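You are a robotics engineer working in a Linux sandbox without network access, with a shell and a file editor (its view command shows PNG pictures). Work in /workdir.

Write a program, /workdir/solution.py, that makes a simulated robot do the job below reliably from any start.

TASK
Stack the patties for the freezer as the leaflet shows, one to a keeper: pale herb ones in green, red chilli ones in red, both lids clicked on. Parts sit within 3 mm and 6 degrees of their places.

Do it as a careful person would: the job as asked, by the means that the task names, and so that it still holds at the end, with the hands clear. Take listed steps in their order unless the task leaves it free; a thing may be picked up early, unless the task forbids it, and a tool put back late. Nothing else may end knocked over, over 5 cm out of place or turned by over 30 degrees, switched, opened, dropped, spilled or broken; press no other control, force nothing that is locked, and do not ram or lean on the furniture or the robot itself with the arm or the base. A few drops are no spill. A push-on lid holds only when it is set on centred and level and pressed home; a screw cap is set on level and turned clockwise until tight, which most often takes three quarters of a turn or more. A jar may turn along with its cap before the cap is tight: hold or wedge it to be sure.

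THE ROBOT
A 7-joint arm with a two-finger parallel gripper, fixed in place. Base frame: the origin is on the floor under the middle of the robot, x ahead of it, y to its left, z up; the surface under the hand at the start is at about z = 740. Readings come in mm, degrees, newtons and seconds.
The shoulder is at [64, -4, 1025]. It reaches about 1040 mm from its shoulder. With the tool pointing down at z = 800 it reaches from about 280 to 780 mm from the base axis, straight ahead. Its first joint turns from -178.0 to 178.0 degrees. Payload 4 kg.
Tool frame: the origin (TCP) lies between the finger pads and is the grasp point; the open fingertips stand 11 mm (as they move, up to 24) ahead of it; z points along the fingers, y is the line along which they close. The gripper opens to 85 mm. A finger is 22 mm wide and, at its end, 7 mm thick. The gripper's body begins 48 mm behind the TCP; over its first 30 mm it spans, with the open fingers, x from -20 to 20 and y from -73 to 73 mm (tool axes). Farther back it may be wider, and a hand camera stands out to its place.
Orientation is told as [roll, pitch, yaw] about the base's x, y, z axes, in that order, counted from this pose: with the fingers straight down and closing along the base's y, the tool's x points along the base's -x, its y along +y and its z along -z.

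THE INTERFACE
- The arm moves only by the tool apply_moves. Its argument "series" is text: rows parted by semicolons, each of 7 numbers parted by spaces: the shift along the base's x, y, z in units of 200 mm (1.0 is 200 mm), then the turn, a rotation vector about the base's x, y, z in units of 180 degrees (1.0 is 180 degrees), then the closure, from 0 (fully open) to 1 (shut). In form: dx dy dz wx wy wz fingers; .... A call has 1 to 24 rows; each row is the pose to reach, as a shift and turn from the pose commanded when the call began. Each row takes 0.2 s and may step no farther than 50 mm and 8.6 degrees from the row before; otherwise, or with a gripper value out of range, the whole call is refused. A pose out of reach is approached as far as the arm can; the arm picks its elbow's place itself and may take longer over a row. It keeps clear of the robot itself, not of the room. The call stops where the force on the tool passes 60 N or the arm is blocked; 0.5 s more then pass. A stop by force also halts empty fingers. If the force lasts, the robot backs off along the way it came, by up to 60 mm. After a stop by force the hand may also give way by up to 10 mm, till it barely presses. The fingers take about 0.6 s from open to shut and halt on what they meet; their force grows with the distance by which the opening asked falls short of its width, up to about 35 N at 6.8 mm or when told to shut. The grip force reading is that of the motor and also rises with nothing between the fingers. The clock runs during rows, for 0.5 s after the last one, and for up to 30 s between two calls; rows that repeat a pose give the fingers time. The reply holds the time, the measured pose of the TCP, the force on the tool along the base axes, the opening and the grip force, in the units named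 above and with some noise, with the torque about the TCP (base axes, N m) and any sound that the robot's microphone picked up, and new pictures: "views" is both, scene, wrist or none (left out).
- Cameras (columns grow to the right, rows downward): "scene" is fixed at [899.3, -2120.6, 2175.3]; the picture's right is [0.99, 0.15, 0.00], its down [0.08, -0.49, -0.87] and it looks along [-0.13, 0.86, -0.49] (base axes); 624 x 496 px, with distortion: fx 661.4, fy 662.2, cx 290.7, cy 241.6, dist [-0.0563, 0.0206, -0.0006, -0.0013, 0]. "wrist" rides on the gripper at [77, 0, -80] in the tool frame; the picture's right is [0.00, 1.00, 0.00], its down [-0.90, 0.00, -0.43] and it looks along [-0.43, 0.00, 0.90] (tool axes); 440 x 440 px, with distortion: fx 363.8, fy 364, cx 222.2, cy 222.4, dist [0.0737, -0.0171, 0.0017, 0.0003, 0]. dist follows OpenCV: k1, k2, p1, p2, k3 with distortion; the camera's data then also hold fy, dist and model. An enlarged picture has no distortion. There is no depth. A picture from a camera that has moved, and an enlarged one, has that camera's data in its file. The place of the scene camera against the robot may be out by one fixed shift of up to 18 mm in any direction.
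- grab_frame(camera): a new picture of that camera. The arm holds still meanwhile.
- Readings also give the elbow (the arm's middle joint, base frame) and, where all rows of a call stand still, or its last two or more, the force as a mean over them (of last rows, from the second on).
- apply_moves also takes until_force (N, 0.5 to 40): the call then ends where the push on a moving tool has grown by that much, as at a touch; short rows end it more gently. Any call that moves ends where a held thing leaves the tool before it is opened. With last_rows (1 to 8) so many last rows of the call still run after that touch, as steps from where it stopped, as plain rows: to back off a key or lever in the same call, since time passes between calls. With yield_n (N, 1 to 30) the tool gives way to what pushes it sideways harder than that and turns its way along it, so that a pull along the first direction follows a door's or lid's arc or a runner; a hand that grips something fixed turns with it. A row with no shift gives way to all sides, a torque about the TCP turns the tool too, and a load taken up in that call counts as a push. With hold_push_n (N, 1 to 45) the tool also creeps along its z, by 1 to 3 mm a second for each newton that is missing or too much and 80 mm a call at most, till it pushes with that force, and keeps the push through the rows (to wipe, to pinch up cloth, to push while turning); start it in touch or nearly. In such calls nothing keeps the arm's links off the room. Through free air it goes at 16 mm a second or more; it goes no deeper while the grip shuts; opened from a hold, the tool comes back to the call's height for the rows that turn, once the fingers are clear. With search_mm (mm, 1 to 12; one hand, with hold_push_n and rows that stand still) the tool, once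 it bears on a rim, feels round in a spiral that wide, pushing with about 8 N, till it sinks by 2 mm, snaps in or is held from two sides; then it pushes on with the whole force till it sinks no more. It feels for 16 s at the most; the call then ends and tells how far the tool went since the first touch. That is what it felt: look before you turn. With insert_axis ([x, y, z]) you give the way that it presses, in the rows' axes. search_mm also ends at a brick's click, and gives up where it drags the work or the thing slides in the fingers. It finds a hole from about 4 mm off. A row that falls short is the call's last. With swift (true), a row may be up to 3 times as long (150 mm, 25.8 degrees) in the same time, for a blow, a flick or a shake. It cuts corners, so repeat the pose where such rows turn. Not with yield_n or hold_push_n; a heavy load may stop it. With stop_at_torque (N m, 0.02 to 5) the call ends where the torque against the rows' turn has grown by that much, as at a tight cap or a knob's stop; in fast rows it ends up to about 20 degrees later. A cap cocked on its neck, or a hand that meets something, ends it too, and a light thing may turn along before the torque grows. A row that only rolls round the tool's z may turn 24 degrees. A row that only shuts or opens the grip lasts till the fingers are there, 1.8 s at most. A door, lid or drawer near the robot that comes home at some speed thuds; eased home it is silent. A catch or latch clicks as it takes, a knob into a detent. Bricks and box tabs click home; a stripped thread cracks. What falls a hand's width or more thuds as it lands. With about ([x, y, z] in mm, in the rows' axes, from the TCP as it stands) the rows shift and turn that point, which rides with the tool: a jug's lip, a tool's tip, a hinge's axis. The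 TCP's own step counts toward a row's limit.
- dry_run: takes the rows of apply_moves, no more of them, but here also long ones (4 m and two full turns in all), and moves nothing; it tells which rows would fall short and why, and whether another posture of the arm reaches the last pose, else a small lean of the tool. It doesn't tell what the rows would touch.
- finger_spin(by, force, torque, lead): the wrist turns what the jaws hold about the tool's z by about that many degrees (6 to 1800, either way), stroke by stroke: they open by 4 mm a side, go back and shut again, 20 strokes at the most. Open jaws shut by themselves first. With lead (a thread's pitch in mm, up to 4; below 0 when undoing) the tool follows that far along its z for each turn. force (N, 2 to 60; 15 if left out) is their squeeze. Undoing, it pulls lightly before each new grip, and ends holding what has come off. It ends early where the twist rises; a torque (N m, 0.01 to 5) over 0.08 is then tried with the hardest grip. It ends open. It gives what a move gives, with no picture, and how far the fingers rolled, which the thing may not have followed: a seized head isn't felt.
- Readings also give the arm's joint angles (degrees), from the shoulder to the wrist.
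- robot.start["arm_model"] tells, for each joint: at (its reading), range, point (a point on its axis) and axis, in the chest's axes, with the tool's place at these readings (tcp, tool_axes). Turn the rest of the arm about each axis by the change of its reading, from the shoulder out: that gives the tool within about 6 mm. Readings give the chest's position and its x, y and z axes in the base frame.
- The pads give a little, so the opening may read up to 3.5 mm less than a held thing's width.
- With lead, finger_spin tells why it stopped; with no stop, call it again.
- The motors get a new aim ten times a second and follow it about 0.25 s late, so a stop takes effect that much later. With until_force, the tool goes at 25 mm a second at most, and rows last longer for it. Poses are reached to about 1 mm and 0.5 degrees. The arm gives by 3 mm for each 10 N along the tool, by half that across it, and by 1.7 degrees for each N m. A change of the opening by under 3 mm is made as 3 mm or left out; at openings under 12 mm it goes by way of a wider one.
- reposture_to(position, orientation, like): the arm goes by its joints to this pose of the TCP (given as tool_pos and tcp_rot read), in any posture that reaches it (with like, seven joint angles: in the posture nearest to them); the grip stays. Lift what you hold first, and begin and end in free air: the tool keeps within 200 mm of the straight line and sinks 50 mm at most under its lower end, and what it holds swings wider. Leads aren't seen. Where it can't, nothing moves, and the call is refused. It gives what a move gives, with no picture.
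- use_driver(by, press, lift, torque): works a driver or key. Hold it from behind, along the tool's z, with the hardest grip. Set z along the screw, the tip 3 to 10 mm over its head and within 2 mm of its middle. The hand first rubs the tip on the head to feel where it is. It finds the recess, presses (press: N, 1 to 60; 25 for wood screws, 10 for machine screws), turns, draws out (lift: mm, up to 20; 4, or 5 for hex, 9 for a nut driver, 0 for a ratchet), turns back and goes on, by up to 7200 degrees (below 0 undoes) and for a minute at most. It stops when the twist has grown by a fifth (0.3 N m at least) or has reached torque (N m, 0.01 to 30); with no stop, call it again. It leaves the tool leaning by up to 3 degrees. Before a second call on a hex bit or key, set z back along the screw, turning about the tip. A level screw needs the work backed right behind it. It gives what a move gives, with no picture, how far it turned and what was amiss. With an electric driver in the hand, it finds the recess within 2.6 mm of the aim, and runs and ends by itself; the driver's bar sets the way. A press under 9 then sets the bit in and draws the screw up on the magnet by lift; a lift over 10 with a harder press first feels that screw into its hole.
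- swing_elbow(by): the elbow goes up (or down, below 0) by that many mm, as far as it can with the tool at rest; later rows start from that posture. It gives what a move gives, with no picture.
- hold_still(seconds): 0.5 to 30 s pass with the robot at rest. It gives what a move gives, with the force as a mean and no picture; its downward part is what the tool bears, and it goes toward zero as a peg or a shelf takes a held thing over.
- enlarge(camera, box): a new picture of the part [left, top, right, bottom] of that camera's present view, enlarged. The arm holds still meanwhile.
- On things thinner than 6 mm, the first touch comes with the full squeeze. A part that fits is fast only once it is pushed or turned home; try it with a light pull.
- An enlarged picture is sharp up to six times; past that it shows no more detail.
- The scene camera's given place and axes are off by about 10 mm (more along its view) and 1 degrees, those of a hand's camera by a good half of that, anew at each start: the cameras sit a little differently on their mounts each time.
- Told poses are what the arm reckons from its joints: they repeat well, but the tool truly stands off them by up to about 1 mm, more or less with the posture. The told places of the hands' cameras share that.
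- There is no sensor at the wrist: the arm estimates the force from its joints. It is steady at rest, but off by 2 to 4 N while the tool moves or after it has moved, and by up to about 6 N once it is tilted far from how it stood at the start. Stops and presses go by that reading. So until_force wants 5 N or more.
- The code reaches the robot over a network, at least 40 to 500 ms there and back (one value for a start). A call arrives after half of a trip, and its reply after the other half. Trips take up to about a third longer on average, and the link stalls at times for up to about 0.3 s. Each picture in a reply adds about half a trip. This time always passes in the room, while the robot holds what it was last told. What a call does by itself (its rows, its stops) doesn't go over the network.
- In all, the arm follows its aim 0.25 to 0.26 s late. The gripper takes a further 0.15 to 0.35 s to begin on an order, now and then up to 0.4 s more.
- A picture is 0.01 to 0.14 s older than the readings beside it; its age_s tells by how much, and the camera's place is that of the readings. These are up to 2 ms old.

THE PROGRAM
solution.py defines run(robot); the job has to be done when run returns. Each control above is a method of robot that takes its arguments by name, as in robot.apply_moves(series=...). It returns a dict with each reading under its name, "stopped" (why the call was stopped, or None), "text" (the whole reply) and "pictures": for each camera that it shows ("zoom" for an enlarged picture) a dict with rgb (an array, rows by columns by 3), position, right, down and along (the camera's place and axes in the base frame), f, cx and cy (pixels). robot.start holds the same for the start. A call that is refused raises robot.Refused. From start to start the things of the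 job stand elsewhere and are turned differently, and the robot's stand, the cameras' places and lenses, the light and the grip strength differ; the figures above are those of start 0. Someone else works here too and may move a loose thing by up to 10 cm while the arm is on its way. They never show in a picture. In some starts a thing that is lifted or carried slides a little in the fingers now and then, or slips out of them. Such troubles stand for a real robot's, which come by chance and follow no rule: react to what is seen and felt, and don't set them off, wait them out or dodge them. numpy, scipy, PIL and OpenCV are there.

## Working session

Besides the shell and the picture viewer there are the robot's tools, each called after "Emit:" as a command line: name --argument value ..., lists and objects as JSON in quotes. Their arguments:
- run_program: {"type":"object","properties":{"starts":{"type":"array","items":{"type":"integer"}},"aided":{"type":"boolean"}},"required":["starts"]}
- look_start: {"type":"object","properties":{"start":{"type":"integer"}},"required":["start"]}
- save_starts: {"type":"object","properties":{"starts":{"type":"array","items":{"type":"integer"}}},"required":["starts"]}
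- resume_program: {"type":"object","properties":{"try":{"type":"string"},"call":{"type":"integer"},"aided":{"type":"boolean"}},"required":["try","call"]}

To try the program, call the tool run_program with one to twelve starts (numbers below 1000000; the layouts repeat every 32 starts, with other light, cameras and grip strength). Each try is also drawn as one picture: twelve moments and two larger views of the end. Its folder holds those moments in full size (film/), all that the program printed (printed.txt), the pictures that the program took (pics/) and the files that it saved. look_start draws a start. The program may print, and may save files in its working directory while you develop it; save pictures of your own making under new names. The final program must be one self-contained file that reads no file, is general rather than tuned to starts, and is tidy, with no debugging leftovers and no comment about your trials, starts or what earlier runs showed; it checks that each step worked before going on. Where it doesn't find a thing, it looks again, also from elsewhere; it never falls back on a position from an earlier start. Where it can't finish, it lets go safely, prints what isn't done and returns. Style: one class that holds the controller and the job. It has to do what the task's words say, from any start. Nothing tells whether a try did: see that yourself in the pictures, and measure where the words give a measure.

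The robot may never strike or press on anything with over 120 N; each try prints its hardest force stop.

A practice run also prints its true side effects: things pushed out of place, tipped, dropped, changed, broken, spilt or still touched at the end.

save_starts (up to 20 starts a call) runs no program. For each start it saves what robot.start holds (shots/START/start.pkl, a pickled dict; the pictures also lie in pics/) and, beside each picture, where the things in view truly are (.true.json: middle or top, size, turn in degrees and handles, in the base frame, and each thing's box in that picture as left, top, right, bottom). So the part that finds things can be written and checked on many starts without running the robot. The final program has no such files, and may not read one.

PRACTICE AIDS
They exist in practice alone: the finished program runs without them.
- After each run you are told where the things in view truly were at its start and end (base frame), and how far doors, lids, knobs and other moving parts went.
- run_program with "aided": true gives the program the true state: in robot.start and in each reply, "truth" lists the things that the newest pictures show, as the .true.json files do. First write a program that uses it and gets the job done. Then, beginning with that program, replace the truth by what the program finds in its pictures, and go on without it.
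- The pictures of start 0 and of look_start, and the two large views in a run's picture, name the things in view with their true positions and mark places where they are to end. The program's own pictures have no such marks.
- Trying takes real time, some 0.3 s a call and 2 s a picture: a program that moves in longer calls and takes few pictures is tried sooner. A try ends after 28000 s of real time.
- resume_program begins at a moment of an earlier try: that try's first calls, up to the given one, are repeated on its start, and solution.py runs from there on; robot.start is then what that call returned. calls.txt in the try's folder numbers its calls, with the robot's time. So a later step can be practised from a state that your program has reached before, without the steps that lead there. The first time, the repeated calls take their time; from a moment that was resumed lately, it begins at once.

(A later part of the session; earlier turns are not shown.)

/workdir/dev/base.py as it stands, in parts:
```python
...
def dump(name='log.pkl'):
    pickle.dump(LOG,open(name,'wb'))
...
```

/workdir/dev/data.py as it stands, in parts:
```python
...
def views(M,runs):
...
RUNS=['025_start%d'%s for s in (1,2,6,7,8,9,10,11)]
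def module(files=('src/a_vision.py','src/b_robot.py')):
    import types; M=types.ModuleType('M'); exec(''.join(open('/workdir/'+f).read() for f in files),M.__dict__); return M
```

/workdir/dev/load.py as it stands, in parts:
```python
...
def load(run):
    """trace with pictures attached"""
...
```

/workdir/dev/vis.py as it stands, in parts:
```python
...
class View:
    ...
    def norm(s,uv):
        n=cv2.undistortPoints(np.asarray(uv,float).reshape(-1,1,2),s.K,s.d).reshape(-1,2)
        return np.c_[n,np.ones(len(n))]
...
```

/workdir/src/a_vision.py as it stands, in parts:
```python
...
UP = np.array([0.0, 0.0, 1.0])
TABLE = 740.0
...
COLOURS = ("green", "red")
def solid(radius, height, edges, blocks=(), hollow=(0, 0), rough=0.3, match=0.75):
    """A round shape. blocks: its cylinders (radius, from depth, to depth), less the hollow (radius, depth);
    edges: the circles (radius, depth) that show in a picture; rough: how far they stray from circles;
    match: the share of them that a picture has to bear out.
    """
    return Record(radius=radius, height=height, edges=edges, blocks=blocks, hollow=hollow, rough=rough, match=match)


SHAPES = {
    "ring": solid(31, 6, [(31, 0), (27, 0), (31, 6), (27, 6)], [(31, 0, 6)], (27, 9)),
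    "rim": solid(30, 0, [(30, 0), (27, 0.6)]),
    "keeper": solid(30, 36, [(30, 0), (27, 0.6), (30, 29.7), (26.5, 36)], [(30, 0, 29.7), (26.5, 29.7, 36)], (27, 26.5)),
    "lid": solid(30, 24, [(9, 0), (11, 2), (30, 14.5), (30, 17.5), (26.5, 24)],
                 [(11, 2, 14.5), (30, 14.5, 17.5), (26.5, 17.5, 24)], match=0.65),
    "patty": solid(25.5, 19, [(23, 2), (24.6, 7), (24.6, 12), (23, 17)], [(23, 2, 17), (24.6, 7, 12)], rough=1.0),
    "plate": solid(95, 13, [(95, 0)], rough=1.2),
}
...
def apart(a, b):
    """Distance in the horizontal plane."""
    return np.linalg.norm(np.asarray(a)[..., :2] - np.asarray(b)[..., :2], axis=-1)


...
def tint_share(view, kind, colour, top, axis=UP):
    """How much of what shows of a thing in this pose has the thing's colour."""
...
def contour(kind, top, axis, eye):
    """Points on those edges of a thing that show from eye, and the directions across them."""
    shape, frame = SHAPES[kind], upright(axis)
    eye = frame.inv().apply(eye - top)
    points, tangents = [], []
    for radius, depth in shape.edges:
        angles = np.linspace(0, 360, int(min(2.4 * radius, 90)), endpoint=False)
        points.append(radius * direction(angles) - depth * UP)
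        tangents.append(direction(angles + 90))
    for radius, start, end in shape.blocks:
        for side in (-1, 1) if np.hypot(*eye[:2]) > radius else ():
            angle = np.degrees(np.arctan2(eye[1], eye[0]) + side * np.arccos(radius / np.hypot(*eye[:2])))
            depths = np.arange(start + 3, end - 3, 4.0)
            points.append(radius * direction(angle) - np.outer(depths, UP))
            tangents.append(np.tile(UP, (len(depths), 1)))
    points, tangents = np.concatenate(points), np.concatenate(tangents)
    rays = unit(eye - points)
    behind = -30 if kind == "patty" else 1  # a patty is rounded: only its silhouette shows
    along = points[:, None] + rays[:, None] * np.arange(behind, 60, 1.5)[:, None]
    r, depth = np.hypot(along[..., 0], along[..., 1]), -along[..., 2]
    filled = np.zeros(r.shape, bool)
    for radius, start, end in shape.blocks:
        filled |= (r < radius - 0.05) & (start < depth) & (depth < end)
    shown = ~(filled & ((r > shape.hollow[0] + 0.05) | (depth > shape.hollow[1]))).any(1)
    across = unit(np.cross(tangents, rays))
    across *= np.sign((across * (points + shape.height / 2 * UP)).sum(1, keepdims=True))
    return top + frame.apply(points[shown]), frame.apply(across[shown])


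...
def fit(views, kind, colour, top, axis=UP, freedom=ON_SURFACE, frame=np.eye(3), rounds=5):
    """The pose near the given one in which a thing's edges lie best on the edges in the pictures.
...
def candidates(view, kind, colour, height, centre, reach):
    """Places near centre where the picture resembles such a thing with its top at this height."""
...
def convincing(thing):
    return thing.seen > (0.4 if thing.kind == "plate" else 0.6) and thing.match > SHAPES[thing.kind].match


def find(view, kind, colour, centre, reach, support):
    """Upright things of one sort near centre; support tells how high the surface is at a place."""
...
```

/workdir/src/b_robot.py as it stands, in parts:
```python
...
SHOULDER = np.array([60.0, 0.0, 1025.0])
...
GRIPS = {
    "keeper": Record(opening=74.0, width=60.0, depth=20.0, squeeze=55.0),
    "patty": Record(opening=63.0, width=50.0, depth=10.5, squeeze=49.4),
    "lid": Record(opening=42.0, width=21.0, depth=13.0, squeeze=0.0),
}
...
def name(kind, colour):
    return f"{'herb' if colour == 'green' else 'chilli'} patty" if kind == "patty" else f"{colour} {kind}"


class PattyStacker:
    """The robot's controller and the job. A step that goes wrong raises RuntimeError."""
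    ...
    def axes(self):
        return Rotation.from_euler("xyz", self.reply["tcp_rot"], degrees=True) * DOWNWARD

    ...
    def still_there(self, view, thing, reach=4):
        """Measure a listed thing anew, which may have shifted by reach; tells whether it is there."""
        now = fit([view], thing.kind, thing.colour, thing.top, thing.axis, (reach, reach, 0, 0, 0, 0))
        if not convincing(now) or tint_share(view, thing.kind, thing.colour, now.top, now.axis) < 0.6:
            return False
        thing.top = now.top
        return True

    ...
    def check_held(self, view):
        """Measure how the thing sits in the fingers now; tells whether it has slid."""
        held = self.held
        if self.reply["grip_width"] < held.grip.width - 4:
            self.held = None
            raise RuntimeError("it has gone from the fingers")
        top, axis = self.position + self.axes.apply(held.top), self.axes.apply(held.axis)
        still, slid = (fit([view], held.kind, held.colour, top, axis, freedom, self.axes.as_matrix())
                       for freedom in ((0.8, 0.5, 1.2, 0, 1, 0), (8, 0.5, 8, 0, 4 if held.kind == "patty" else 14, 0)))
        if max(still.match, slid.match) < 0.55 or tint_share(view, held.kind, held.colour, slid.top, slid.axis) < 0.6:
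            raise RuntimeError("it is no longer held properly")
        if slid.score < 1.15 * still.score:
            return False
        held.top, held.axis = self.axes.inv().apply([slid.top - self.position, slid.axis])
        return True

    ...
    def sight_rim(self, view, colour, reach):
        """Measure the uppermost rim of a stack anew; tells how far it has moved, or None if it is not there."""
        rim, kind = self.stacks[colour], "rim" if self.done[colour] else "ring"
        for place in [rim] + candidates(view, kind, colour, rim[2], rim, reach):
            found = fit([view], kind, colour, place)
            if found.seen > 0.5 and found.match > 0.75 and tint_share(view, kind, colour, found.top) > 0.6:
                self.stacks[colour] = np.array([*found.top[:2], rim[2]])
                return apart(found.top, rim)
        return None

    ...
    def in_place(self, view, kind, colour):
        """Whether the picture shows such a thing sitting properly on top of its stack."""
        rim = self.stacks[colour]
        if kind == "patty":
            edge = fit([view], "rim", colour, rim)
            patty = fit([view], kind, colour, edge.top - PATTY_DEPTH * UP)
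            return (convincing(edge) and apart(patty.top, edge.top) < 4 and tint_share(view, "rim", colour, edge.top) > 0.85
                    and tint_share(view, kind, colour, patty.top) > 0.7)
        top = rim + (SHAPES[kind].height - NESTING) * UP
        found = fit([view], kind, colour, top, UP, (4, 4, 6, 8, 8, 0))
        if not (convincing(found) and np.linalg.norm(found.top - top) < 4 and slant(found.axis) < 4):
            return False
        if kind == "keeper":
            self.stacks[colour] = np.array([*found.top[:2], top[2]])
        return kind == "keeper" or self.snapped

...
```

```bash
cd /workdir && cat dev/trace.py dev/build.sh dev/load.py dev/data.py dev/t15.py dev/t15r.py dev/mix.py
```

```text
# ---- development recorder
import pickle, time as _time
_real_run = run
def _slim(r):
    r=dict(r)
    if r.get('pictures'): r['pictures']={c:{k:v for k,v in p.items() if k!='rgb'} for c,p in r['pictures'].items()}
    return r
class _Rec:
    def __init__(s, robot):
        s.r=robot; s.start=robot.start; s.Refused=robot.Refused; s.log=[('start',{},_slim(robot.start))]; s.notes=[]
    def __getattr__(s, k):
        def f(**kw):
            r=getattr(s.r,k)(**kw); s.log.append((k,kw,_slim(r)))
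            if r.get('stopped') and 'until_force' not in kw or 'heard' in r.get('text',''): _note('EVENT',r.get('stopped'),[l for l in r['text'].split('\n') if 'heard' in l],r['tool_pos'],r['contact_force'])
            return r
        return f
_REC=None
def _note(*a):
    _REC.notes.append('%4d t%5.0f '%(len(_REC.log)-1,_REC.log[-1][2].get('time',0))+' '.join(str(x) for x in a))
def _fmt(x):
    if isinstance(x,np.ndarray): return str(np.round(x,1).tolist())
    if isinstance(x,float): return '%.2f'%x
    if isinstance(x,Record):
        if hasattr(x,'kind'): return '<%s %s %s tilt%.0f%s>'%(x.colour,x.kind,_fmt(x.top),slant(x.axis),' m%.2f s%.2f'%(x.match,x.seen) if hasattr(x,'match') else '')
        return '<>'
    if isinstance(x,(tuple,list)): return '('+','.join(_fmt(y) for y in x)+')'
    return str(x)
def _wrap(n,extra=None):
    g=getattr(PattyStacker,n,None)
    if g is None: return
    def f(self,*a,**k):
        try: r=g(self,*a,**k)
        except Exception as e: _note(n,'RAISED',repr(e)[:150]); raise
        _note(n,_fmt(a),'->',_fmt(r),extra(self) if extra else ''); return r
    setattr(PattyStacker,n,f)
def _truth(self):
    h=self.held; t=[t for t in self.reply.get('truth') or [] if t['name']==name(h.kind,h.colour)]
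    if not t: return ''
    c=self.position+self.axes.apply(h.top-h.axis*SHAPES[h.kind].height/2); t=min(t,key=lambda t:np.linalg.norm(c-t['centre']))
    return 'err '+_fmt(c-t['centre'])+' tilt %.0f/%d'%(slant(self.axes.apply(h.axis)),t['tilt'])
for _n in ('plan_grasp','sight','plan_delivery','sight_rim','in_place','click','put_aside','find_stacks','find_fallen','right','turn_over'): _wrap(_n)
_wrap('check_held',lambda s:'w%.1f f%.1f '%(s.reply['grip_width'],s.reply['finger_force'])+_truth(s))
_wrap('seat',lambda s:'depth %.1f'%(s.underside()[2]-s.stacks[s.held.colour][2]))
_wrap('grip_softly',lambda s:'asked %.2f f%.1f'%(s.opening,s.reply['finger_force']))
_wrap('calibrate',lambda s:_fmt(s.mount)+_fmt(list(s.stacks.values())))
_wrap('survey',lambda s:' '.join(_fmt(t) for t in s.plates+s.things)+' leaflet %s %.0f %.0f'%(_fmt(s.leaflet.foot),s.leaflet.facing,s.leaflet.score)+_fmt(s.gains))
_wrap('add',lambda s:'elbow %s joints %s'%(s.reply['elbow'],[round(j) for j in s.reply['joint angles']]))
_ch=PattyStacker.check_held
def _ch2(self,*a,**k):
    h=self.held; _REC.log[-1][2]['held']=dict(kind=h.kind,colour=h.colour,top=h.top.copy(),axis=h.axis.copy(),mount=self.mount,gains=self.gains,stacks=dict(self.stacks))
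    return _ch(self,*a,**k)
PattyStacker.check_held=_ch2
def run(robot):
    global _REC
    _REC=_Rec(robot)
    try: _real_run(_REC)
    finally:
        open('notes.txt','w').write('\n'.join(_REC.notes)+'\n')
        pickle.dump(_REC.log,open('trace.pkl','wb'))
cd /workdir; cat src/a_vision.py src/b_robot.py > solution.py; [ "$1" = dev ] && cat dev/trace.py >> solution.py; python3 -c "import ast;ast.parse(open('/workdir/solution.py').read())"; wc -l solution.py
import pickle, glob, sys, cv2, numpy as np
def load(run):
    """trace with pictures attached"""
    log=pickle.load(open('/workdir/runs/%s/trace.pkl'%run,'rb'))
    f=sorted(glob.glob('/workdir/runs/%s/pics/*_wrist.png'%run),key=lambda x:int(x.split('/')[-1].split('_')[0]))
    rs=[r for _,_,r in log if 'wrist' in (r.get('pictures') or {})]
    if len(f)==len(rs)-1: f=[None]+f
    assert len(f)==len(rs),(len(f),len(rs))
    for r,x in zip(rs,f): r['pictures']['wrist']['file']=x
    return log
def pic(r):
    p=dict(r['pictures']['wrist']); p['rgb']=cv2.imread(p['file'])[...,::-1].copy(); return p
if __name__=='__main__':
    import subprocess
    log=load(sys.argv[1]); fs=[]
    for a in sys.argv[3:]:
        lo,hi=(a.split('-')*2)[:2] if '-' not in a else a.split('-')
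        fs+=[(i,log[i][2]['pictures']['wrist']['file']) for i in range(int(lo),min(int(hi)+1,len(log))) if 'wrist' in (log[i][2].get('pictures') or {})]
    ims=[]
    for i,f in fs:
        im=cv2.imread(f); cv2.putText(im,str(i),(2,14),0,0.5,(0,255,255),1); ims.append(cv2.resize(im,(330,330),interpolation=cv2.INTER_AREA))
    c=int(sys.argv[2])
    while len(ims)%c: ims.append(np.zeros_like(ims[0]))
    cv2.imwrite('/tmp/s.png',np.vstack([np.hstack(ims[i:i+c]) for i in range(0,len(ims),c)]))
"""all calibrated views of the 025 runs, with truth"""
import sys; sys.path.insert(0,'/workdir/dev')
from load import *
import re
def views(M,runs):
    for run in runs:
        log=load(run); h=next(r['held'] for _,_,r in log if 'held' in r)
        notes={}
        for l in open('/workdir/runs/%s/notes.txt'%run): notes.setdefault(int(l.split()[0]),[]).append(l[12:].strip())
        for i,(k,kw,r) in enumerate(log):
            if 'wrist' in (r.get('pictures') or {}) and i>0:
                def mk(r=r,h=h):
                    P=np.array(r['tool_pos']); A=M.Rotation.from_euler('xyz',r['tcp_rot'],degrees=True)*M.DOWNWARD
                    v=M.make_view(pic(r),h['mount'],h['gains'],[P+A.apply(f) for f in M.finger_points(r['grip_width'],1)]); v.P=P; v.A=A; return v
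                yield run,i,r,notes.get(i,[]),mk
RUNS=['025_start%d'%s for s in (1,2,6,7,8,9,10,11)]
def module(files=('src/a_vision.py','src/b_robot.py')):
    import types; M=types.ModuleType('M'); exec(''.join(open('/workdir/'+f).read() for f in files),M.__dict__); return M
# on-table detection, rims, in_place, in-hand on the recorded runs
from data import *
import time,warnings; warnings.simplefilter('ignore')
from multiprocessing import Pool
M=module(); globals().update({k:v for k,v in M.__dict__.items() if not k.startswith('__')})
def job(run):
    log=load(run); h=next(r['held'] for _,_,r in log if 'held' in r); S=[]; out=[]
    for _,i,r,notes,mk in views(M,[run]):
        if i<=18:
            v=mk(); develop(v,np.zeros(6),h['gains']); S+=[(v,g) for g in find_rings(v,(h['stacks']['green']+h['stacks']['red'])/2,150,14)]
    mount,rings,_=solve_mount(S,h['gains'])
    P=PattyStacker(Record(start=log[0][2])); P.mount=mount; P.gains=h['gains']; P.stacks=dict(zip(COLOURS,rings))
    m=re.search(r'leaflet (\[.*?\]) (\S+)',[l for l in open('/workdir/runs/%s/notes.txt'%run) if ' survey ' in l][0]); P.leaflet=Record(foot=np.array(eval(m[1])),facing=float(m[2]))
    fresh=None; last=None
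    for _,i,r,notes,mk0 in views(M,[run]):
        def mk(mk0=mk0): v=mk0(); develop(v,mount,h['gains']); return v
        T=r.get('truth') or []; P.reply=r
        if 4<i<11 or any(n.startswith('plan_grasp') for n in notes):
            v=mk(); P.things=[]; t0=time.time(); P.observe(v); dt=time.time()-t0
            for f in P.things:
                d=[(apart(f.top,t['centre']),t) for t in T if t['name']==name(f.kind,f.colour)]; d=min(d,key=lambda x:x[0]) if d else (999,None)
                out.append(('det',run,i,f.kind,f.colour,d[0],f.match,f.top.round(),dt))
            for t in T:
                for kind in GRIPS:
                    for col in COLOURS:
                        if t['name']==name(kind,col) and t['centre'][2]<766 and np.isfinite(sample(v,v.rgb[...,0],cylinder(np.array(t['centre'])+UP*t['size'][2]/2,UP,36,t['size'][2]))).all() and not any(apart(f.top,t['centre'])<10 and f.kind==kind for f in P.things):
                            f=fit([v],kind,col,np.array(t['centre'])+UP*t['size'][2]/2); out.append(('miss',run,i,kind,col,round(f.distance),round(f.match,2),round(tint_share(v,kind,col,f.top),2),t['centre']))
        for n in notes:
            m=re.match(r'sight \(<>,<(\w+) (\w+) (\[.*?\]).*?,(25)\) -> \d',n)
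            if m: fresh=np.array(eval(m[3]))
            m=re.match(r'sight_rim \(<>,(\w+),(\d+)',n)
            if m:
                v=mk(); c=m[1]; old=P.stacks[c]; d=P.sight_rim(v,c,int(m[2])); f=fit([v],'rim' if P.done[c] else 'ring',c,old)
                out.append(('rim',run,i,m[2],d,f.match,f.seen,tint_share(v,f.kind,c,f.top)))
            m=re.match(r'in_place \(<>,(\w+),(\w+)',n)
            if m:
                k,c=m[1],m[2]; P.snapped=True; rim=P.stacks[c]; z=rim[2]+{'patty':-17.5,'keeper':12,'lid':6}[k]
                tr=any(t['name']==name(k,c) and apart(t['centre'],rim)<6 and abs(t['centre'][2]-z)<3 for t in T); v=mk(); res=P.in_place(v,k,c)
                if k=='patty': e=fit([v],'rim',c,rim); p=fit([v],k,c,e.top-8*UP); info=(e.match,apart(e.top,p.top),tint_share(v,'rim',c,e.top),tint_share(v,k,c,p.top))
                else: top=rim+(SHAPES[k].height-6)*UP; f=fit([v],k,c,top,UP,(4,4,6,8,8,0)); info=(f.match,np.linalg.norm(f.top-top),slant(f.axis),f.seen)
                out.append(('place',run,i,k,tr,res,np.round(info,2))); P.stacks[c]=rim
                if n.split()[-1]=='True':
                    P.done[c]+=1
                    if k=='keeper': P.stacks[c]=rim+30*UP
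        hh=r.get('held')
        if hh and fresh is not None:
            v=last(); g=fit([v],hh['kind'],hh['colour'],fresh,UP,(5,5,0,0,0,0)); fresh=None; ref=v.A.inv().apply([g.top-v.P,g.axis])
        if hh:
            v=mk(); top=v.P+v.A.apply(ref[0]); ax=v.A.apply(ref[1]); k=hh['kind']; row=[]
            for d in ([0,0,0],[2.5,0,1.5],[-2,0,-3]):
                a,b=(fit([v],k,hh['colour'],top+v.A.apply(d),ax,fr,v.A.as_matrix()) for fr in ((0.8,0.5,1.2,0,1,0),(8,0.5,8,0,4 if k=='patty' else 14,0)))
                row+=[b.score/a.score,v.A.inv().apply(b.top-top)[0]]
            out.append(('held',run,i,k,int(apart(top,P.stacks[hh['colour']])<30),row,max(a.match,b.match),tint_share(v,k,hh['colour'],top,ax)))
        last=mk
    return out
if __name__=='__main__':
    res=sum(Pool(2).map(job,RUNS),[]); pickle.dump(res,open('/tmp/t15.pkl','wb'))
import pickle,numpy as np
res=pickle.load(open('/tmp/t15.pkl','rb')); q=lambda a,p=(0,5,50,95,100):np.percentile(a,p).round(2).tolist()
for k in ('keeper','patty','lid'):
    d=[x for x in res if x[0]=='det' and x[3]==k and x[5]<10]; print(k,len(d),'err',q([x[5] for x in d]),'match',q([x[6] for x in d]),'t',q([x[8] for x in d],(50,100)))
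fp=[x for x in res if x[0]=='det' and x[5]>=10]; print('FP',len(fp)); [print('  ',x[1][4:],*x[2:5],round(x[5]),round(x[6],2),x[7]) for x in fp[:10]]
ms=[x for x in res if x[0]=='miss']; print('MISS',len(ms)); [print('  ',x[1][4:],*x[2:]) for x in ms[:10]]
for reach in ('50','130'):
    d=[x for x in res if x[0]=='rim' and x[3]==reach]; print('rim',reach,len(d),'none',sum(x[4] is None for x in d),'moved',q([x[4] for x in d if x[4] is not None]),'match',q([x[5] for x in d]),'seen',q([x[6] for x in d],(0,5)),'tint',q([x[7] for x in d],(0,5)))
for k in ('keeper','patty','lid'):
    d=[x for x in res if x[0]=='place' and x[3]==k]; print('place',k,len(d),'true:',np.percentile([x[6] for x in d if x[4]],(0,100),axis=0).tolist()); [print('  ',x[1][4:],*x[2:]) for x in d if x[4]!=x[5]][:0]
    for w in (0,1):
        d=[x for x in res if x[0]=='held' and x[3]==k and x[4]==w]; r=np.array([x[5] for x in d])
        print('  held',w,len(d),'ratio still',q(r[:,0],(50,95,100)),'slid',q(r[:,2],(0,5,50)),q(r[:,4],(0,5,50)),'|x|',q(abs(r[:,[3,5]]),(50,95,100)),'match',q([x[6] for x in d],(0,5)),'tint',q([x[7] for x in d],(0,5)))
"""mix.py cols run:call ..."""
import sys; sys.path.insert(0,'/workdir/dev')
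from load import *
ims=[];L={}
for a in sys.argv[2:]:
    run,c=a.split(':'); log=L.setdefault(run,None) or load(run); L[run]=log
    for i in c.split(','):
        i=int(i)
        while 'wrist' not in (log[i][2].get('pictures') or {}): i+=1
        im=cv2.imread(log[i][2]['pictures']['wrist']['file']); im=cv2.resize(im,(330,330),interpolation=cv2.INTER_AREA); cv2.putText(im,'%s:%d'%(run,i),(2,14),0,0.45,(0,255,255),1); ims.append(im)
c=int(sys.argv[1])
while len(ims)%c: ims.append(np.zeros_like(ims[0]))
cv2.imwrite('/tmp/s.png',np.vstack([np.hstack(ims[i:i+c]) for i in range(0,len(ims),c)]))
```

```bash
cd /workdir && sed -n 280,460p src/b_robot.py
```

```text
        return self.go(polar(radius, angle, SURVEY_HEIGHT), attitude(angle, 29), look=True)

    def observe(self, view):
        """Bring the lists of plates and loose things up to date from one picture."""
        hide(view, leaflet_face(self.leaflet))
        for colour, rim in self.stacks.items():
            if self.done[colour]:
                hide(view, cylinder(rim, UP, 32, rim[2] - HOLDER.top))
        drop = view.origin[2] - TABLE
        centre, reach = view.origin + view.axes[:, 2] * drop / -view.axes[2, 2], 0.85 * drop
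        for plate in find(view, "plate", None, centre, reach, lambda place: TABLE):
            twins = [other for other in self.plates if apart(other.top, plate.top) < 150]
            if not twins or plate.seen > twins[0].seen or apart(plate.top, twins[0].top) > 12:
                self.plates = [other for other in self.plates if apart(other.top, plate.top) >= 150] + [plate]
        found = []
        for kind in GRIPS:
            for colour in COLOURS:
                found += [thing for thing in find(view, kind, colour, centre, reach, self.support)
                          if apart(thing.top, self.stacks[colour]) < 650 and apart(thing.top, SHOULDER) < 1000
                          and all(apart(thing.top, other.top) > 25 for other in found)]
        for thing in self.things:
            if all(apart(thing.top, other.top) > 35 for other in found):
                outline = cylinder(thing.top, thing.axis, SHAPES[thing.kind].radius + 5, 0)
                if np.isfinite(sample(view, view.rgb[..., 0], outline)).mean() < 0.9 or self.still_there(view, thing):
                    found.append(thing)
        self.things = found

    def still_there(self, view, thing, reach=4):
        """Measure a listed thing anew, which may have shifted by reach; tells whether it is there."""
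        now = fit([view], thing.kind, thing.colour, thing.top, thing.axis, (reach, reach, 0, 0, 0, 0))
        if not convincing(now) or tint_share(view, thing.kind, thing.colour, now.top, now.axis) < 0.6:
            return False
        thing.top = now.top
        return True

    def loose(self, kind, colour):
        return [thing for thing in self.things if (thing.kind, thing.colour) == (kind, colour)]

    def survey(self):
        """Find the holder and the leaflet, calibrate the camera on the rings, and list the things."""
        self.rise(SURVEY_HEIGHT - self.position[2])
        self.reply = self.robot.reposture_to(
            position=polar(400, 0, SURVEY_HEIGHT).tolist(), like=[0, 10, 0, 80, 0, 90, 0],
            orientation=(attitude(0) * DOWNWARD.inv()).as_euler("xyz", degrees=True).tolist())
        self.set_fingers(85)
        views, sightings = [], []
        for radius, angle in ((400, -45), (400, 0), (400, 45), (400, 90), (550, 68), (550, 23), (550, -23), (550, -68)):
            if sightings and radius > 400:
                break
            view = self.look_down(radius, angle)
            views.append(view)
            sightings += [(view, ring) for ring in find_rings(view, polar(radius + 100, angle, 0), 350, 14)]
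        if not sightings:
            raise RuntimeError("the holder was not found")
        self.mount, rings, _ = solve_mount(sightings, self.gains)
        holder = rings.mean(0)
        views += [self.look_down(620, bearing(holder) + turn) for turn in (32, 0, -32)]
        self.gains = white_balance(views[-3:])
        for view in views:
            develop(view, self.mount, self.gains)
        self.leaflet = find_leaflet(views)
        sightings += [(view, ring) for view in views[-3:] for ring in find_rings(view, holder, 150, 0)]
        self.calibrate(holder, sightings)
        for view in views:
            develop(view, self.mount, self.gains)
        self.leaflet = find_leaflet(views)
        for view in views + views:
            self.observe(view)
        places = [thing.top * [1, 1, 0] + TABLE * UP for thing in self.things]
        self.spots = [(one + other) / 2 for index, one in enumerate(places) for other in places[index:]]

    def calibrate(self, holder, sightings):
        for _ in range(3):
            for turn, lean, distance, aside in ((-70, 10, 300, 0.15), (0, 5, 230, 0), (70, 10, 300, -0.15), (20, 25, 240, 0)):
                view = self.look_at(holder, distance, turn, lean, aside)
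                sightings += [(view, ring) for ring in find_rings(view, holder, 180, 14)]
            if len(sightings) < 6:
                continue
            mount, rings, misfit = solve_mount(sightings, self.gains)
            if misfit < 2.5:
                self.mount, self.stacks = mount, dict(zip(COLOURS, rings))
                return
            holder, sightings = np.mean([ring.top for _, ring in sightings[-2:]], 0), []
        raise RuntimeError("the pictures of the holder do not agree")

    def examine(self, spot, kind, colour):
        """Look at a spot from three sides for such a thing lying in any pose, and list it."""
        spot = np.array([*spot[:2], self.skyline(spot, 20) + 10])
        views = [self.look_at(spot, 270, turn, lean) for turn, lean in ((-70, 0), (0, 40), (70, 0))]
        for thing in poses_near(views, kind, colour, spot, lambda points: self.skyline(points, -6)):
            if middle(thing)[2] > self.skyline(middle(thing), -15):
                if kind == "patty" and thing.axis[2] < 0:
                    thing.top, thing.axis = 2 * middle(thing) - thing.top, -thing.axis
                self.things.append(thing)
                return

    def search(self, kind, colour):
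        """Look round until all such things that are still to be stacked are listed, or at least one."""
        def complete():
            return len(self.loose(kind, colour)) >= STEPS[self.done[colour]:].count(kind)

        places = [polar(radius, bearing(self.stacks[colour]) + turn, TABLE)
                  for radius in (560, 740, 390, 840) for turn in (0, 25, -25, 50, -50)]
        if self.mishap is not None:
            places.insert(0, np.array([*self.mishap[:2], TABLE]))
        examined = []
        for place in places:
            if complete():
                break
            view = self.look_at(place, 400)
            self.observe(view)
            for thing in self.things:
                hide(view, cylinder(thing.top, thing.axis, SHAPES[thing.kind].radius + 2, SHAPES[thing.kind].height))
            spots = [spot for spot in patches(view, kind, colour) if apart(spot, self.stacks[colour]) < 650]
            if self.mishap is not None:
                spots = sorted(spots + [self.mishap], key=lambda spot: apart(spot, self.mishap))
            for spot in spots:
                if not complete() and all(apart(spot, other) > 60 for other in examined):
                    examined.append(spot)
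                    self.examine(spot, kind, colour)
        self.mishap = None
        if not self.loose(kind, colour):
            raise RuntimeError(f"no {name(kind, colour)} was found")

    # ------------------------------------------------------------ picking up

    def plan_grasp(self, thing):
        """The turn and lean of the hand that leave most room and suit where the thing is to go."""
        rim, overturned, options = self.stacks[thing.colour], slant(thing.axis) > OVERTURNED, []
        for turn in range(-150, 151, 10) if slant(thing.axis) > 8 else TURNS:
            if abs(thing.axis @ direction(bearing(thing.top) + turn + 90)) > 0.14:
                continue
            for lean in range(LEANS[0], 61, 6) if slant(thing.axis) > 8 else range(0, 43, 6):
                position, axes = grasp_pose(thing, turn, lean)
                righted, left = best_lean(axes.inv().apply(thing.axis))
                if overturned:
                    cost = 3 * left + abs(lean) / 3 + abs(righted) / 3
                elif -3 < righted < 43 and (apart(rim, SHOULDER) < 600 or reachable(rim + 85 * UP, attitude(bearing(rim), righted))):
                    cost = righted
                else:
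                    continue
                if reachable(position, axes) and reachable(position + 70 * UP, axes):
                    room = sum(self.clearance(position, axes, margin, grip_for(thing).opening, thing) > 0.8
                               for margin in (0, 2, 4, 7, 11))
                    if room:
                        options.append((cost + (90, 50, 25, 8, 0)[room - 1] + abs(turn) / 12, turn, lean))
        if not options:
            raise RuntimeError("the fingers cannot get at it")
        return min(options)[1:]

    def hover(self, thing, height):
        """Bring the open fingers to this height over where they will take the thing; gives the grasp and a picture."""
        grasp, self.opening = self.plan_grasp(thing), grip_for(thing).opening
        position, axes = grasp_pose(thing, *grasp)
        return grasp, self.travel(position + height * UP, axes, look=True)

    def approach(self, kind, colour):
        """Bring the open fingers round such a thing; it may be moved meanwhile, so keep looking."""
        place = self.stacks[colour]
        for _ in range(6):
            self.search(kind, colour)
            place = min(self.loose(kind, colour), key=lambda thing: apart(thing.top, place) - 10 * slant(thing.axis)).top
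            self.opening, self.mishap = 85.0, place
            overview = self.look_at(place, 240)
            self.observe(overview)
            thing = min(self.loose(kind, colour), key=lambda thing: apart(thing.top, place), default=None)
            if thing is None or apart(thing.top, place) > 60:
                continue
            grasp, view = self.hover(thing, 50)
            free = fit([view, overview], kind, colour, thing.top, thing.axis, ANY_POSE)
            if not convincing(free):
                continue
            if abs(middle(free) - middle(thing))[2] > 3.5 or (kind != "patty" and slant(free.axis) > 5):
                thing.top, thing.axis = free.top, free.axis
                grasp, view = self.hover(thing, 50)
            if not self.still_there(view, thing):
                continue
            position, axes = grasp_pose(thing, *grasp)
            height = 45 if slant(thing.axis) > 8 else grip_for(thing).depth + 8
            if self.still_there(self.go(position + height * UP, axes, look=True), thing):
                position, axes = grasp_pose(thing, *grasp)
```

```bash
cd /workdir/dev && ls /tmp/t15.pkl && python3 t15r.py; ls ../runs | tail -20
```

```text
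/tmp/t15.pkl
keeper 177 err [0.05, 0.32, 1.04, 1.98, 2.28] match [0.75, 0.81, 0.99, 1.0, 1.0] t [0.51, 0.95]
patty 171 err [0.1, 0.36, 1.13, 2.61, 3.3] match [0.99, 1.0, 1.0, 1.0, 1.0] t [0.75, 0.95]
lid 85 err [0.39, 0.56, 1.15, 2.05, 2.83] match [0.79, 0.82, 0.9, 0.97, 1.0] t [0.47, 0.95]
FP 29
   start1 8 lid green 410 0.87 [144. 544. 764.]
   start2 7 lid green 283 0.8 [131. 345. 764.]
   start2 31 lid red 300 0.74 [540.  19. 764.]
   start2 47 lid green 248 0.72 [212. 409. 764.]
   start6 8 lid green 196 0.8 [284. 354. 764.]
   start6 8 lid green 104 0.85 [370. 320. 764.]
   start6 31 lid red 108 0.76 [611. 107. 764.]
   start7 5 keeper green 125 0.77 [527. 252. 788.]
   start7 6 lid green 151 0.8 [348. 185. 764.]
   start7 8 lid green 156 0.86 [407. 268. 764.]
MISS 7
   start2 7 keeper green 458 0.71 1.0 [128.0, 348.0, 758.0]
   start7 6 keeper green 470 0.64 1.0 [348.0, 191.0, 758.0]
   start8 10 keeper red 451 0.74 1.0 [664.0, -111.0, 758.0]
   start9 10 keeper red 474 0.73 1.0 [570.0, 119.0, 758.0]
   start10 5 keeper green 468 0.73 1.0 [385.0, -12.0, 758.0]
   start10 5 keeper green 491 0.72 1.0 [328.0, 78.0, 758.0]
   start11 8 keeper green 470 0.75 1.0 [233.0, 513.0, 758.0]
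rim 50 183 none 3 moved [0.02, 0.11, 0.53, 1.54, 2.58] match [0.71, 0.83, 0.97, 0.99, 1.0] seen [0.53, 0.67] tint [0.88, 0.96]
rim 130 84 none 28 moved [0.02, 0.08, 0.34, 1.2, 1.77] match [0.69, 0.72, 0.78, 0.99, 1.0] seen [1.0, 1.0] tint [0.62, 0.62]
place keeper 53 true: [[0.78, 0.38, 0.08, 1.0], [0.99, 2.3, 3.26, 1.0]]
  held 0 122 ratio still [1.0, 1.02, 1.03] slid [1.03, 1.9, 2.31] [1.65, 1.83, 2.3] |x| [0.31, 0.82, 1.47] match [0.83, 0.92] tint [0.9, 0.96]
  held 1 105 ratio still [0.99, 1.03, 1.33] slid [1.0, 1.58, 2.06] [1.35, 1.58, 2.11] |x| [0.25, 0.85, 1.92] match [0.82, 0.85] tint [0.96, 0.96]
place patty 49 true: [[0.8, 0.34, 1.0, 0.58], [1.0, 3.61, 1.0, 1.0]]
   start6 224 patty True False [0.94 1.21 1.   0.58]
  held 0 99 ratio still [1.03, 1.09, 1.12] slid [0.96, 1.08, 1.37] [1.24, 2.26, 3.16] |x| [0.6, 1.39, 1.81] match [0.79, 0.86] tint [0.08, 0.46]
  held 1 102 ratio still [1.04, 1.25, 1.62] slid [0.99, 1.1, 1.4] [1.09, 1.23, 2.86] |x| [0.63, 2.67, 3.8] match [0.68, 0.74] tint [0.04, 0.43]
place lid 10 true: [[0.84, 0.45, 0.13, 1.0], [0.92, 1.47, 0.64, 1.0]]
  held 0 76 ratio still [1.02, 1.06, 1.1] slid [1.0, 1.01, 2.62] [1.76, 2.05, 2.39] |x| [0.52, 1.52, 1.77] match [0.85, 0.86] tint [0.82, 0.89]
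  held 1 72 ratio still [1.03, 1.1, 1.11] slid [0.95, 1.02, 1.87] [1.55, 1.7, 2.2] |x| [0.83, 1.64, 1.94] match [0.66, 0.71] tint [0.74, 0.9]
018_start13
018_start3
019_start35
019_start45
020_start35
023_start0
024_start0
024_start1
024_start2
024_start3
024_start4
024_start5
025_start1
025_start10
025_start11
025_start2
025_start6
025_start7
025_start8
025_start9
```

```bash
cd /workdir/dev && cat > t16.py <<'EOF'
# keeper vs lid competition in far views
from data import *
import time,warnings; warnings.simplefilter('ignore')
from multiprocessing import Pool
M=module(); globals().update({k:v for k,v in M.__dict__.items() if not k.startswith('__')})
def job(run):
    log=load(run); h=next(r['held'] for _,_,r in log if 'held' in r); out=[]
    P=PattyStacker(Record(start=log[0][2])); P.stacks=h['stacks']
    for _,i,r,notes,mk in views(M,[run]):
        T=r.get('truth') or []
        if 4<i<11 or any(n.startswith('plan_grasp') for n in notes):
            v=mk(); drop=v.origin[2]-TABLE; centre,reach=v.origin+v.axes[:,2]*drop/-v.axes[2,2],0.85*drop
            for kind in ('keeper','lid'):
                for col in COLOURS:
                    for p in candidates(v,kind,col,TABLE+SHAPES[kind].height,centre,reach):
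                        if tint_share(v,kind,col,p)>0.6:
                            f=fit([v],kind,col,p)
                            if f.seen>0.6:
                                d=[(apart(f.top,t['centre']),t['name'],t['centre'][2]) for t in T if t['name'] in (name('keeper',col),name('lid',col))]; d=min(d) if d else (999,'',0)
                                out.append((run,i,kind,col,f.top,f.distance,f.score,f.match,d))
    return out
if __name__=='__main__':
    res=sum(Pool(2).map(job,RUNS),[]); pickle.dump(res,open('/tmp/t16.pkl','wb'))
EOF
OMP_NUM_THREADS=1 python3 t16.py && python3 - <<'EOF'
import pickle,numpy as np
res=pickle.load(open('/tmp/t16.pkl','rb')); q=lambda a,p=(0,5,50,95,100):np.percentile(a,p).round(2).tolist() if len(a) else None
for kind in ('keeper','lid'):
    for lo,hi in ((0,330),(330,440),(440,900)):
        R=[x for x in res if x[2]==kind and lo<x[5]<=hi]
        tr=[x for x in R if x[8][0]<5 and x[8][1].endswith(kind) and x[8][2]<765]
        fa=[x for x in R if not(x[8][0]<5 and x[8][1].endswith(kind) and x[8][2]<765)]
        print(kind,lo,hi,'true',len(tr),'score',q([x[6] for x in tr]),'match',q([x[7] for x in tr]))
        print('      false',len(fa),'score',q([x[6] for x in fa]),'match',q([x[7] for x in fa]))
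# pairs
d=[]
for x in res:
    if x[8][0]<5 and x[8][1].endswith(x[2]) and x[8][2]<765:
        for y in res:
            if y[:2]==x[:2] and y[2]!=x[2] and np.linalg.norm((x[4]-y[4])[:2])<30: d.append((x[2],x[6]-y[6],x[7]-y[7],x[5]))
for k in ('keeper','lid'): print(k,'margin score',q([x[1] for x in d if x[0]==k]),'match',q([x[2] for x in d if x[0]==k]))
EOF
```

```text
keeper 0 330 true 101 score [0.46, 0.56, 0.76, 0.85, 0.87] match [0.79, 0.87, 1.0, 1.0, 1.0]
      false 70 score [0.19, 0.24, 0.32, 0.4, 0.43] match [0.23, 0.42, 0.52, 0.68, 0.82]
keeper 330 440 true 2 score [0.72, 0.73, 0.76, 0.79, 0.8] match [0.98, 0.98, 0.99, 1.0, 1.0]
      false 0 score None match None
keeper 440 900 true 81 score [0.41, 0.47, 0.66, 0.78, 0.82] match [0.64, 0.74, 0.93, 1.0, 1.0]
      false 16 score [0.27, 0.28, 0.35, 0.52, 0.75] match [0.53, 0.56, 0.73, 0.88, 1.0]
lid 0 330 true 51 score [0.5, 0.55, 0.65, 0.71, 0.72] match [0.79, 0.8, 0.89, 0.95, 0.97]
      false 147 score [0.21, 0.26, 0.45, 0.59, 0.61] match [0.32, 0.49, 0.73, 0.82, 0.88]
lid 330 440 true 0 score None match None
      false 0 score None match None
lid 440 900 true 34 score [0.51, 0.52, 0.65, 0.73, 0.74] match [0.86, 0.87, 0.92, 0.99, 1.0]
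      false 102 score [0.17, 0.29, 0.5, 0.57, 0.6] match [0.14, 0.57, 0.81, 0.89, 0.94]
keeper margin score [-0.03, 0.01, 0.21, 0.36, 0.5] match [-0.22, -0.08, 0.2, 0.33, 0.38]
lid margin score [0.16, 0.18, 0.27, 0.37, 0.45] match [0.06, 0.16, 0.37, 0.49, 0.52]
```

```bash
cd /workdir && python3 - <<'EOF'
import re
a=open('src/a_vision.py').read(); b=open('src/b_robot.py').read()
def sub(s,x,y):
    assert s.count(x)==1,(s.count(x),x); return s.replace(x,y)
a=sub(a,'"rim": solid(30, 0, [(30, 0), (27, 0.6)]),','"rim": solid(30, 0, [(30, 0), (27, 0.6)], match=0.68),')
a=sub(a,'(26.5, 17.5, 24)], match=0.65),','(26.5, 17.5, 24)]),')
a=sub(a,'[(23, 2, 17), (24.6, 7, 12)], rough=1.0),','[(23, 2, 17), (24.6, 7, 12)], rough=1.0, match=0.8),')
a=sub(a,'"plate": solid(95, 13, [(95, 0)], rough=1.2),','"plate": solid(95, 13, [(95, 0)], rough=1.2, match=0.85),')
a=sub(a,'match: the share of them that a picture has to bear out.','match: the share of them that a picture from close by has to bear out.')
a=sub(a,'''    return thing.seen > (0.4 if thing.kind == "plate" else 0.6) and thing.match > SHAPES[thing.kind].match
''','''    return (thing.seen > (0.45 if thing.kind in ("plate", "rim") else 0.6)
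            and thing.match > SHAPES[thing.kind].match - thing.distance / 4000)
''')
b=sub(b,'''        found = []
        for kind in GRIPS:
            for colour in COLOURS:
                found += [thing for thing in find(view, kind, colour, centre, reach, self.support)
                          if apart(thing.top, self.stacks[colour]) < 650 and apart(thing.top, SHOULDER) < 1000
                          and all(apart(thing.top, other.top) > 25 for other in found)]
''','''        found = []
        guesses = [thing for kind in GRIPS for colour in COLOURS for thing in find(view, kind, colour, centre, reach, self.support)]
        for thing in sorted(guesses, key=lambda thing: 0.1 * (thing.kind == "lid") - thing.score):  # a keeper resembles a lid
            if (25 < apart(thing.top, self.stacks[thing.colour]) < 650 and apart(thing.top, SHOULDER) < 1000
                    and all(apart(thing.top, other.top) > 25 for other in found)):
                found.append(thing)
''')
b=sub(b,'''    def still_there(self, view, thing, reach=4):
        """Measure a listed thing anew, which may have shifted by reach; tells whether it is there."""
        now = fit([view], thing.kind, thing.colour, thing.top, thing.axis, (reach, reach, 0, 0, 0, 0))
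        if not convincing(now) or tint_share(view, thing.kind, thing.colour, now.top, now.axis) < 0.6:
''','''    def still_there(self, view, thing):
        """Measure a listed thing anew; tells whether it is there."""
        now = fit([view], thing.kind, thing.colour, thing.top, thing.axis, (4, 4, 0, 0, 0, 0))
        if not convincing(now) or tint_share(view, thing.kind, thing.colour, now.top, now.axis) < 0.3:
''')
b=sub(b,'''        if max(still.match, slid.match) < 0.55 or tint_share(view, held.kind, held.colour, slid.top, slid.axis) < 0.6:
            raise RuntimeError("it is no longer held properly")
        if slid.score < 1.15 * still.score:
''','''        if max(still.match, slid.match) < 0.55:
            raise RuntimeError("it is no longer held properly")
        if slid.score < (1.7 if held.kind == "patty" else 1.35) * still.score:
''')
b=sub(b,'''            if found.seen > 0.5 and found.match > 0.75 and tint_share(view, kind, colour, found.top) > 0.6:
''','''            if found.seen > 0.45 and found.match > 0.63 and tint_share(view, kind, colour, found.top) > 0.6:
''')
b=sub(b,'''tint_share(view, kind, colour, patty.top) > 0.7)''','''tint_share(view, kind, colour, patty.top) > 0.4)''')
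open('src/a_vision.py','w').write(a); open('src/b_robot.py','w').write(b)
s=open('dev/t15.py').read()
s=sub(s,'''                if n.split()[-1]=='True':''','''                if k=='keeper' and tr:
                    P.stacks[c]=rim+30*UP; e=fit([v],'rim',c,P.stacks[c]); p=fit([v],'patty',c,e.top-8*UP); out.append(('empty',run,i,c,P.in_place(v,'patty',c),tint_share(v,'patty',c,p.top),p.match)); P.stacks[c]=rim
                if n.split()[-1]=='True':''')
s=sub(s,'''            if m: fresh=np.array(eval(m[3]))
''','''            if m:
                fresh=np.array(eval(m[3])); v=mk(); g=fit([v],m[2],m[1],fresh,UP,(4,4,0,0,0,0)); out.append(('still',run,i,m[2],m[1],g.match,g.seen,tint_share(v,m[2],m[1],g.top),g.distance))
''')
open('dev/t15.py','w').write(s)
open('dev/t15r.py','a').write('''
for c in ('green','red'):
    d=[x for x in res if x[0]=='empty' and x[3]==c]; print('empty',c,len(d),'wrong',sum(x[4] for x in d),'tint',q([x[5] for x in d]),'match',q([x[6] for x in d]))
    for k in ('keeper','patty','lid'):
        d=[x for x in res if x[0]=='still' and x[3]==k and x[4]==c]; print('  still',k,len(d),'match',q([x[5] for x in d],(0,5,50)),'seen',q([x[6] for x in d],(0,5,50)),'tint',q([x[7] for x in d],(0,5,50)),q([x[8] for x in d],(50,)))
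''')
EOF
cd dev && time OMP_NUM_THREADS=1 python3 t15.py && python3 t15r.py
```

```text
keeper 185 err [0.05, 0.29, 1.04, 2.0, 2.49] match [0.66, 0.75, 0.99, 1.0, 1.0] t [0.47, 0.89]
patty 171 err [0.1, 0.36, 1.13, 2.61, 3.3] match [0.99, 1.0, 1.0, 1.0, 1.0] t [0.63, 0.89]
lid 88 err [0.39, 0.56, 1.15, 2.03, 2.83] match [0.79, 0.82, 0.9, 0.97, 1.0] t [0.42, 0.89]
FP 20
   start2 31 lid red 300 0.74 [540.  19. 764.]
   start2 47 lid green 248 0.72 [212. 409. 764.]
   start6 8 lid green 104 0.85 [370. 320. 764.]
   start6 8 lid green 196 0.8 [284. 354. 764.]
   start6 31 lid red 108 0.76 [611. 107. 764.]
   start7 5 keeper green 125 0.77 [527. 252. 788.]
   start7 8 lid green 156 0.86 [407. 268. 764.]
   start7 10 keeper green 165 0.67 [498. 122. 776.]
   start8 8 lid green 185 0.77 [332. 338. 764.]
   start8 31 lid red 254 0.87 [ 664. -110.  764.]
MISS 0
rim 50 183 none 0 moved [0.02, 0.12, 0.53, 1.52, 2.53] match [0.71, 0.83, 0.97, 0.99, 1.0] seen [0.53, 0.67] tint [0.88, 0.96]
rim 130 84 none 0 moved [0.02, 0.06, 0.29, 1.06, 1.77] match [0.69, 0.72, 0.78, 0.99, 1.0] seen [1.0, 1.0] tint [0.62, 0.62]
place keeper 53 true: [[0.78, 0.31, 0.08, 1.0], [0.99, 2.3, 3.26, 1.0]]
  held 0 122 ratio still [1.0, 1.02, 1.03] slid [1.03, 1.9, 2.31] [1.65, 1.83, 2.3] |x| [0.31, 0.82, 1.47] match [0.83, 0.92] tint [0.9, 0.96]
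  held 1 105 ratio still [0.99, 1.03, 1.33] slid [1.0, 1.58, 2.06] [1.35, 1.58, 2.11] |x| [0.25, 0.85, 1.92] match [0.82, 0.85] tint [0.96, 0.96]
place patty 49 true: [[0.8, 0.34, 1.0, 0.58], [1.0, 3.61, 1.0, 1.0]]
  held 0 99 ratio still [1.03, 1.09, 1.12] slid [0.96, 1.08, 1.37] [1.24, 2.26, 3.16] |x| [0.6, 1.39, 1.81] match [0.79, 0.86] tint [0.08, 0.46]
  held 1 102 ratio still [1.04, 1.25, 1.62] slid [0.99, 1.1, 1.4] [1.09, 1.23, 2.86] |x| [0.63, 2.67, 3.8] match [0.68, 0.74] tint [0.04, 0.43]
place lid 10 true: [[0.84, 0.45, 0.13, 1.0], [0.92, 1.47, 0.64, 1.0]]
  held 0 76 ratio still [1.02, 1.06, 1.1] slid [1.0, 1.01, 2.62] [1.76, 2.05, 2.39] |x| [0.52, 1.52, 1.77] match [0.85, 0.86] tint [0.82, 0.89]
  held 1 72 ratio still [1.03, 1.1, 1.11] slid [0.95, 1.02, 1.87] [1.55, 1.7, 2.2] |x| [0.83, 1.64, 1.94] match [0.66, 0.71] tint [0.74, 0.9]
empty green 22 wrong 0 tint [0.0, 0.0, 0.0, 0.0, 0.0] match [0.0, 0.0, 0.0, 0.12, 0.13]
  still keeper 31 match [0.96, 0.96, 0.98] seen [1.0, 1.0, 1.0] tint [1.0, 1.0, 1.0] [129.18]
  still patty 23 match [0.83, 0.84, 0.97] seen [1.0, 1.0, 1.0] tint [0.57, 0.58, 0.85] [136.16]
  still lid 11 match [0.91, 0.92, 0.95] seen [0.9, 0.91, 0.92] tint [1.0, 1.0, 1.0] [140.29]
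empty red 22 wrong 0 tint [0.0, 0.0, 0.0, 0.07, 0.1] match [0.13, 0.15, 0.28, 0.39, 0.4]
  still keeper 22 match [0.88, 0.91, 0.96] seen [1.0, 1.0, 1.0] tint [0.96, 0.97, 1.0] [135.53]
  still patty 22 match [0.97, 0.97, 1.0] seen [1.0, 1.0, 1.0] tint [0.81, 0.83, 0.93] [136.82]
  still lid 8 match [0.95, 0.96, 0.97] seen [0.91, 0.91, 0.92] tint [0.88, 0.88, 0.97] [139.45]
real	1m53.040s
user	3m39.695s
sys	0m3.622s
```

```bash
cd /workdir && sed -i 's/angles = np.linspace(0, 360, int(min(2.4 \* radius, 90)), endpoint=False)/angles = np.arange(0, 360, 5)/' src/a_vision.py && grep -n "angles = np.arange(0, 360, 5)" src/a_vision.py && cd dev && cat > t16r.py <<'EOF'
import pickle,numpy as np
res=pickle.load(open('/tmp/t16.pkl','rb')); q=lambda a,p=(0,5,50,95,100):np.percentile(a,p).round(2).tolist() if len(a) else None
for kind in ('keeper','lid'):
    for lo,hi in ((0,330),(330,900)):
        R=[x for x in res if x[2]==kind and lo<x[5]<=hi]
        tr=[x for x in R if x[8][0]<5 and x[8][1].endswith(kind) and x[8][2]<765]
        fa=[x for x in R if not(x[8][0]<5 and x[8][1].endswith(kind) and x[8][2]<765)]
        print(kind,lo,hi,'true',len(tr),'score',q([x[6] for x in tr]),'match',q([x[7] for x in tr]))
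        print('      false',len(fa),'score',q([x[6] for x in fa]),'match',q([x[7] for x in fa]))
d=[]
for x in res:
    if x[8][0]<5 and x[8][1].endswith(x[2]) and x[8][2]<765:
        for y in res:
            if y[:2]==x[:2] and y[2]!=x[2] and np.linalg.norm((x[4]-y[4])[:2])<30: d.append((x[2],x[6]-y[6],x[7]-y[7],x[5]))
for k in ('keeper','lid'): print(k,'margin score',q([x[1] for x in d if x[0]==k]),'match',q([x[2] for x in d if x[0]==k]))
EOF
OMP_NUM_THREADS=1 python3 t16.py && python3 t16r.py; python3 mix.py 3 025_start2:31,47 025_start6:8,31 025_start7:10 025_start8:31
```

```text
163:        angles = np.arange(0, 360, 5)
keeper 0 330 true 101 score [0.46, 0.56, 0.75, 0.84, 0.87] match [0.8, 0.87, 1.0, 1.0, 1.0]
      false 69 score [0.19, 0.24, 0.34, 0.41, 0.46] match [0.22, 0.44, 0.51, 0.67, 0.83]
keeper 330 900 true 82 score [0.41, 0.47, 0.68, 0.78, 0.82] match [0.65, 0.72, 0.94, 1.0, 1.0]
      false 16 score [0.26, 0.28, 0.34, 0.52, 0.75] match [0.53, 0.57, 0.73, 0.89, 1.0]
lid 0 330 true 50 score [0.5, 0.53, 0.59, 0.64, 0.66] match [0.68, 0.71, 0.84, 0.91, 0.94]
      false 143 score [0.2, 0.23, 0.34, 0.44, 0.47] match [0.32, 0.42, 0.6, 0.73, 0.78]
lid 330 900 true 33 score [0.46, 0.47, 0.55, 0.63, 0.66] match [0.76, 0.8, 0.89, 1.0, 1.0]
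      false 98 score [0.15, 0.29, 0.41, 0.51, 0.55] match [0.14, 0.55, 0.72, 0.84, 0.91]
keeper margin score [0.04, 0.1, 0.32, 0.49, 0.52] match [-0.19, -0.0, 0.3, 0.51, 0.61]
lid margin score [0.08, 0.11, 0.2, 0.28, 0.38] match [0.03, 0.09, 0.31, 0.44, 0.46]
```

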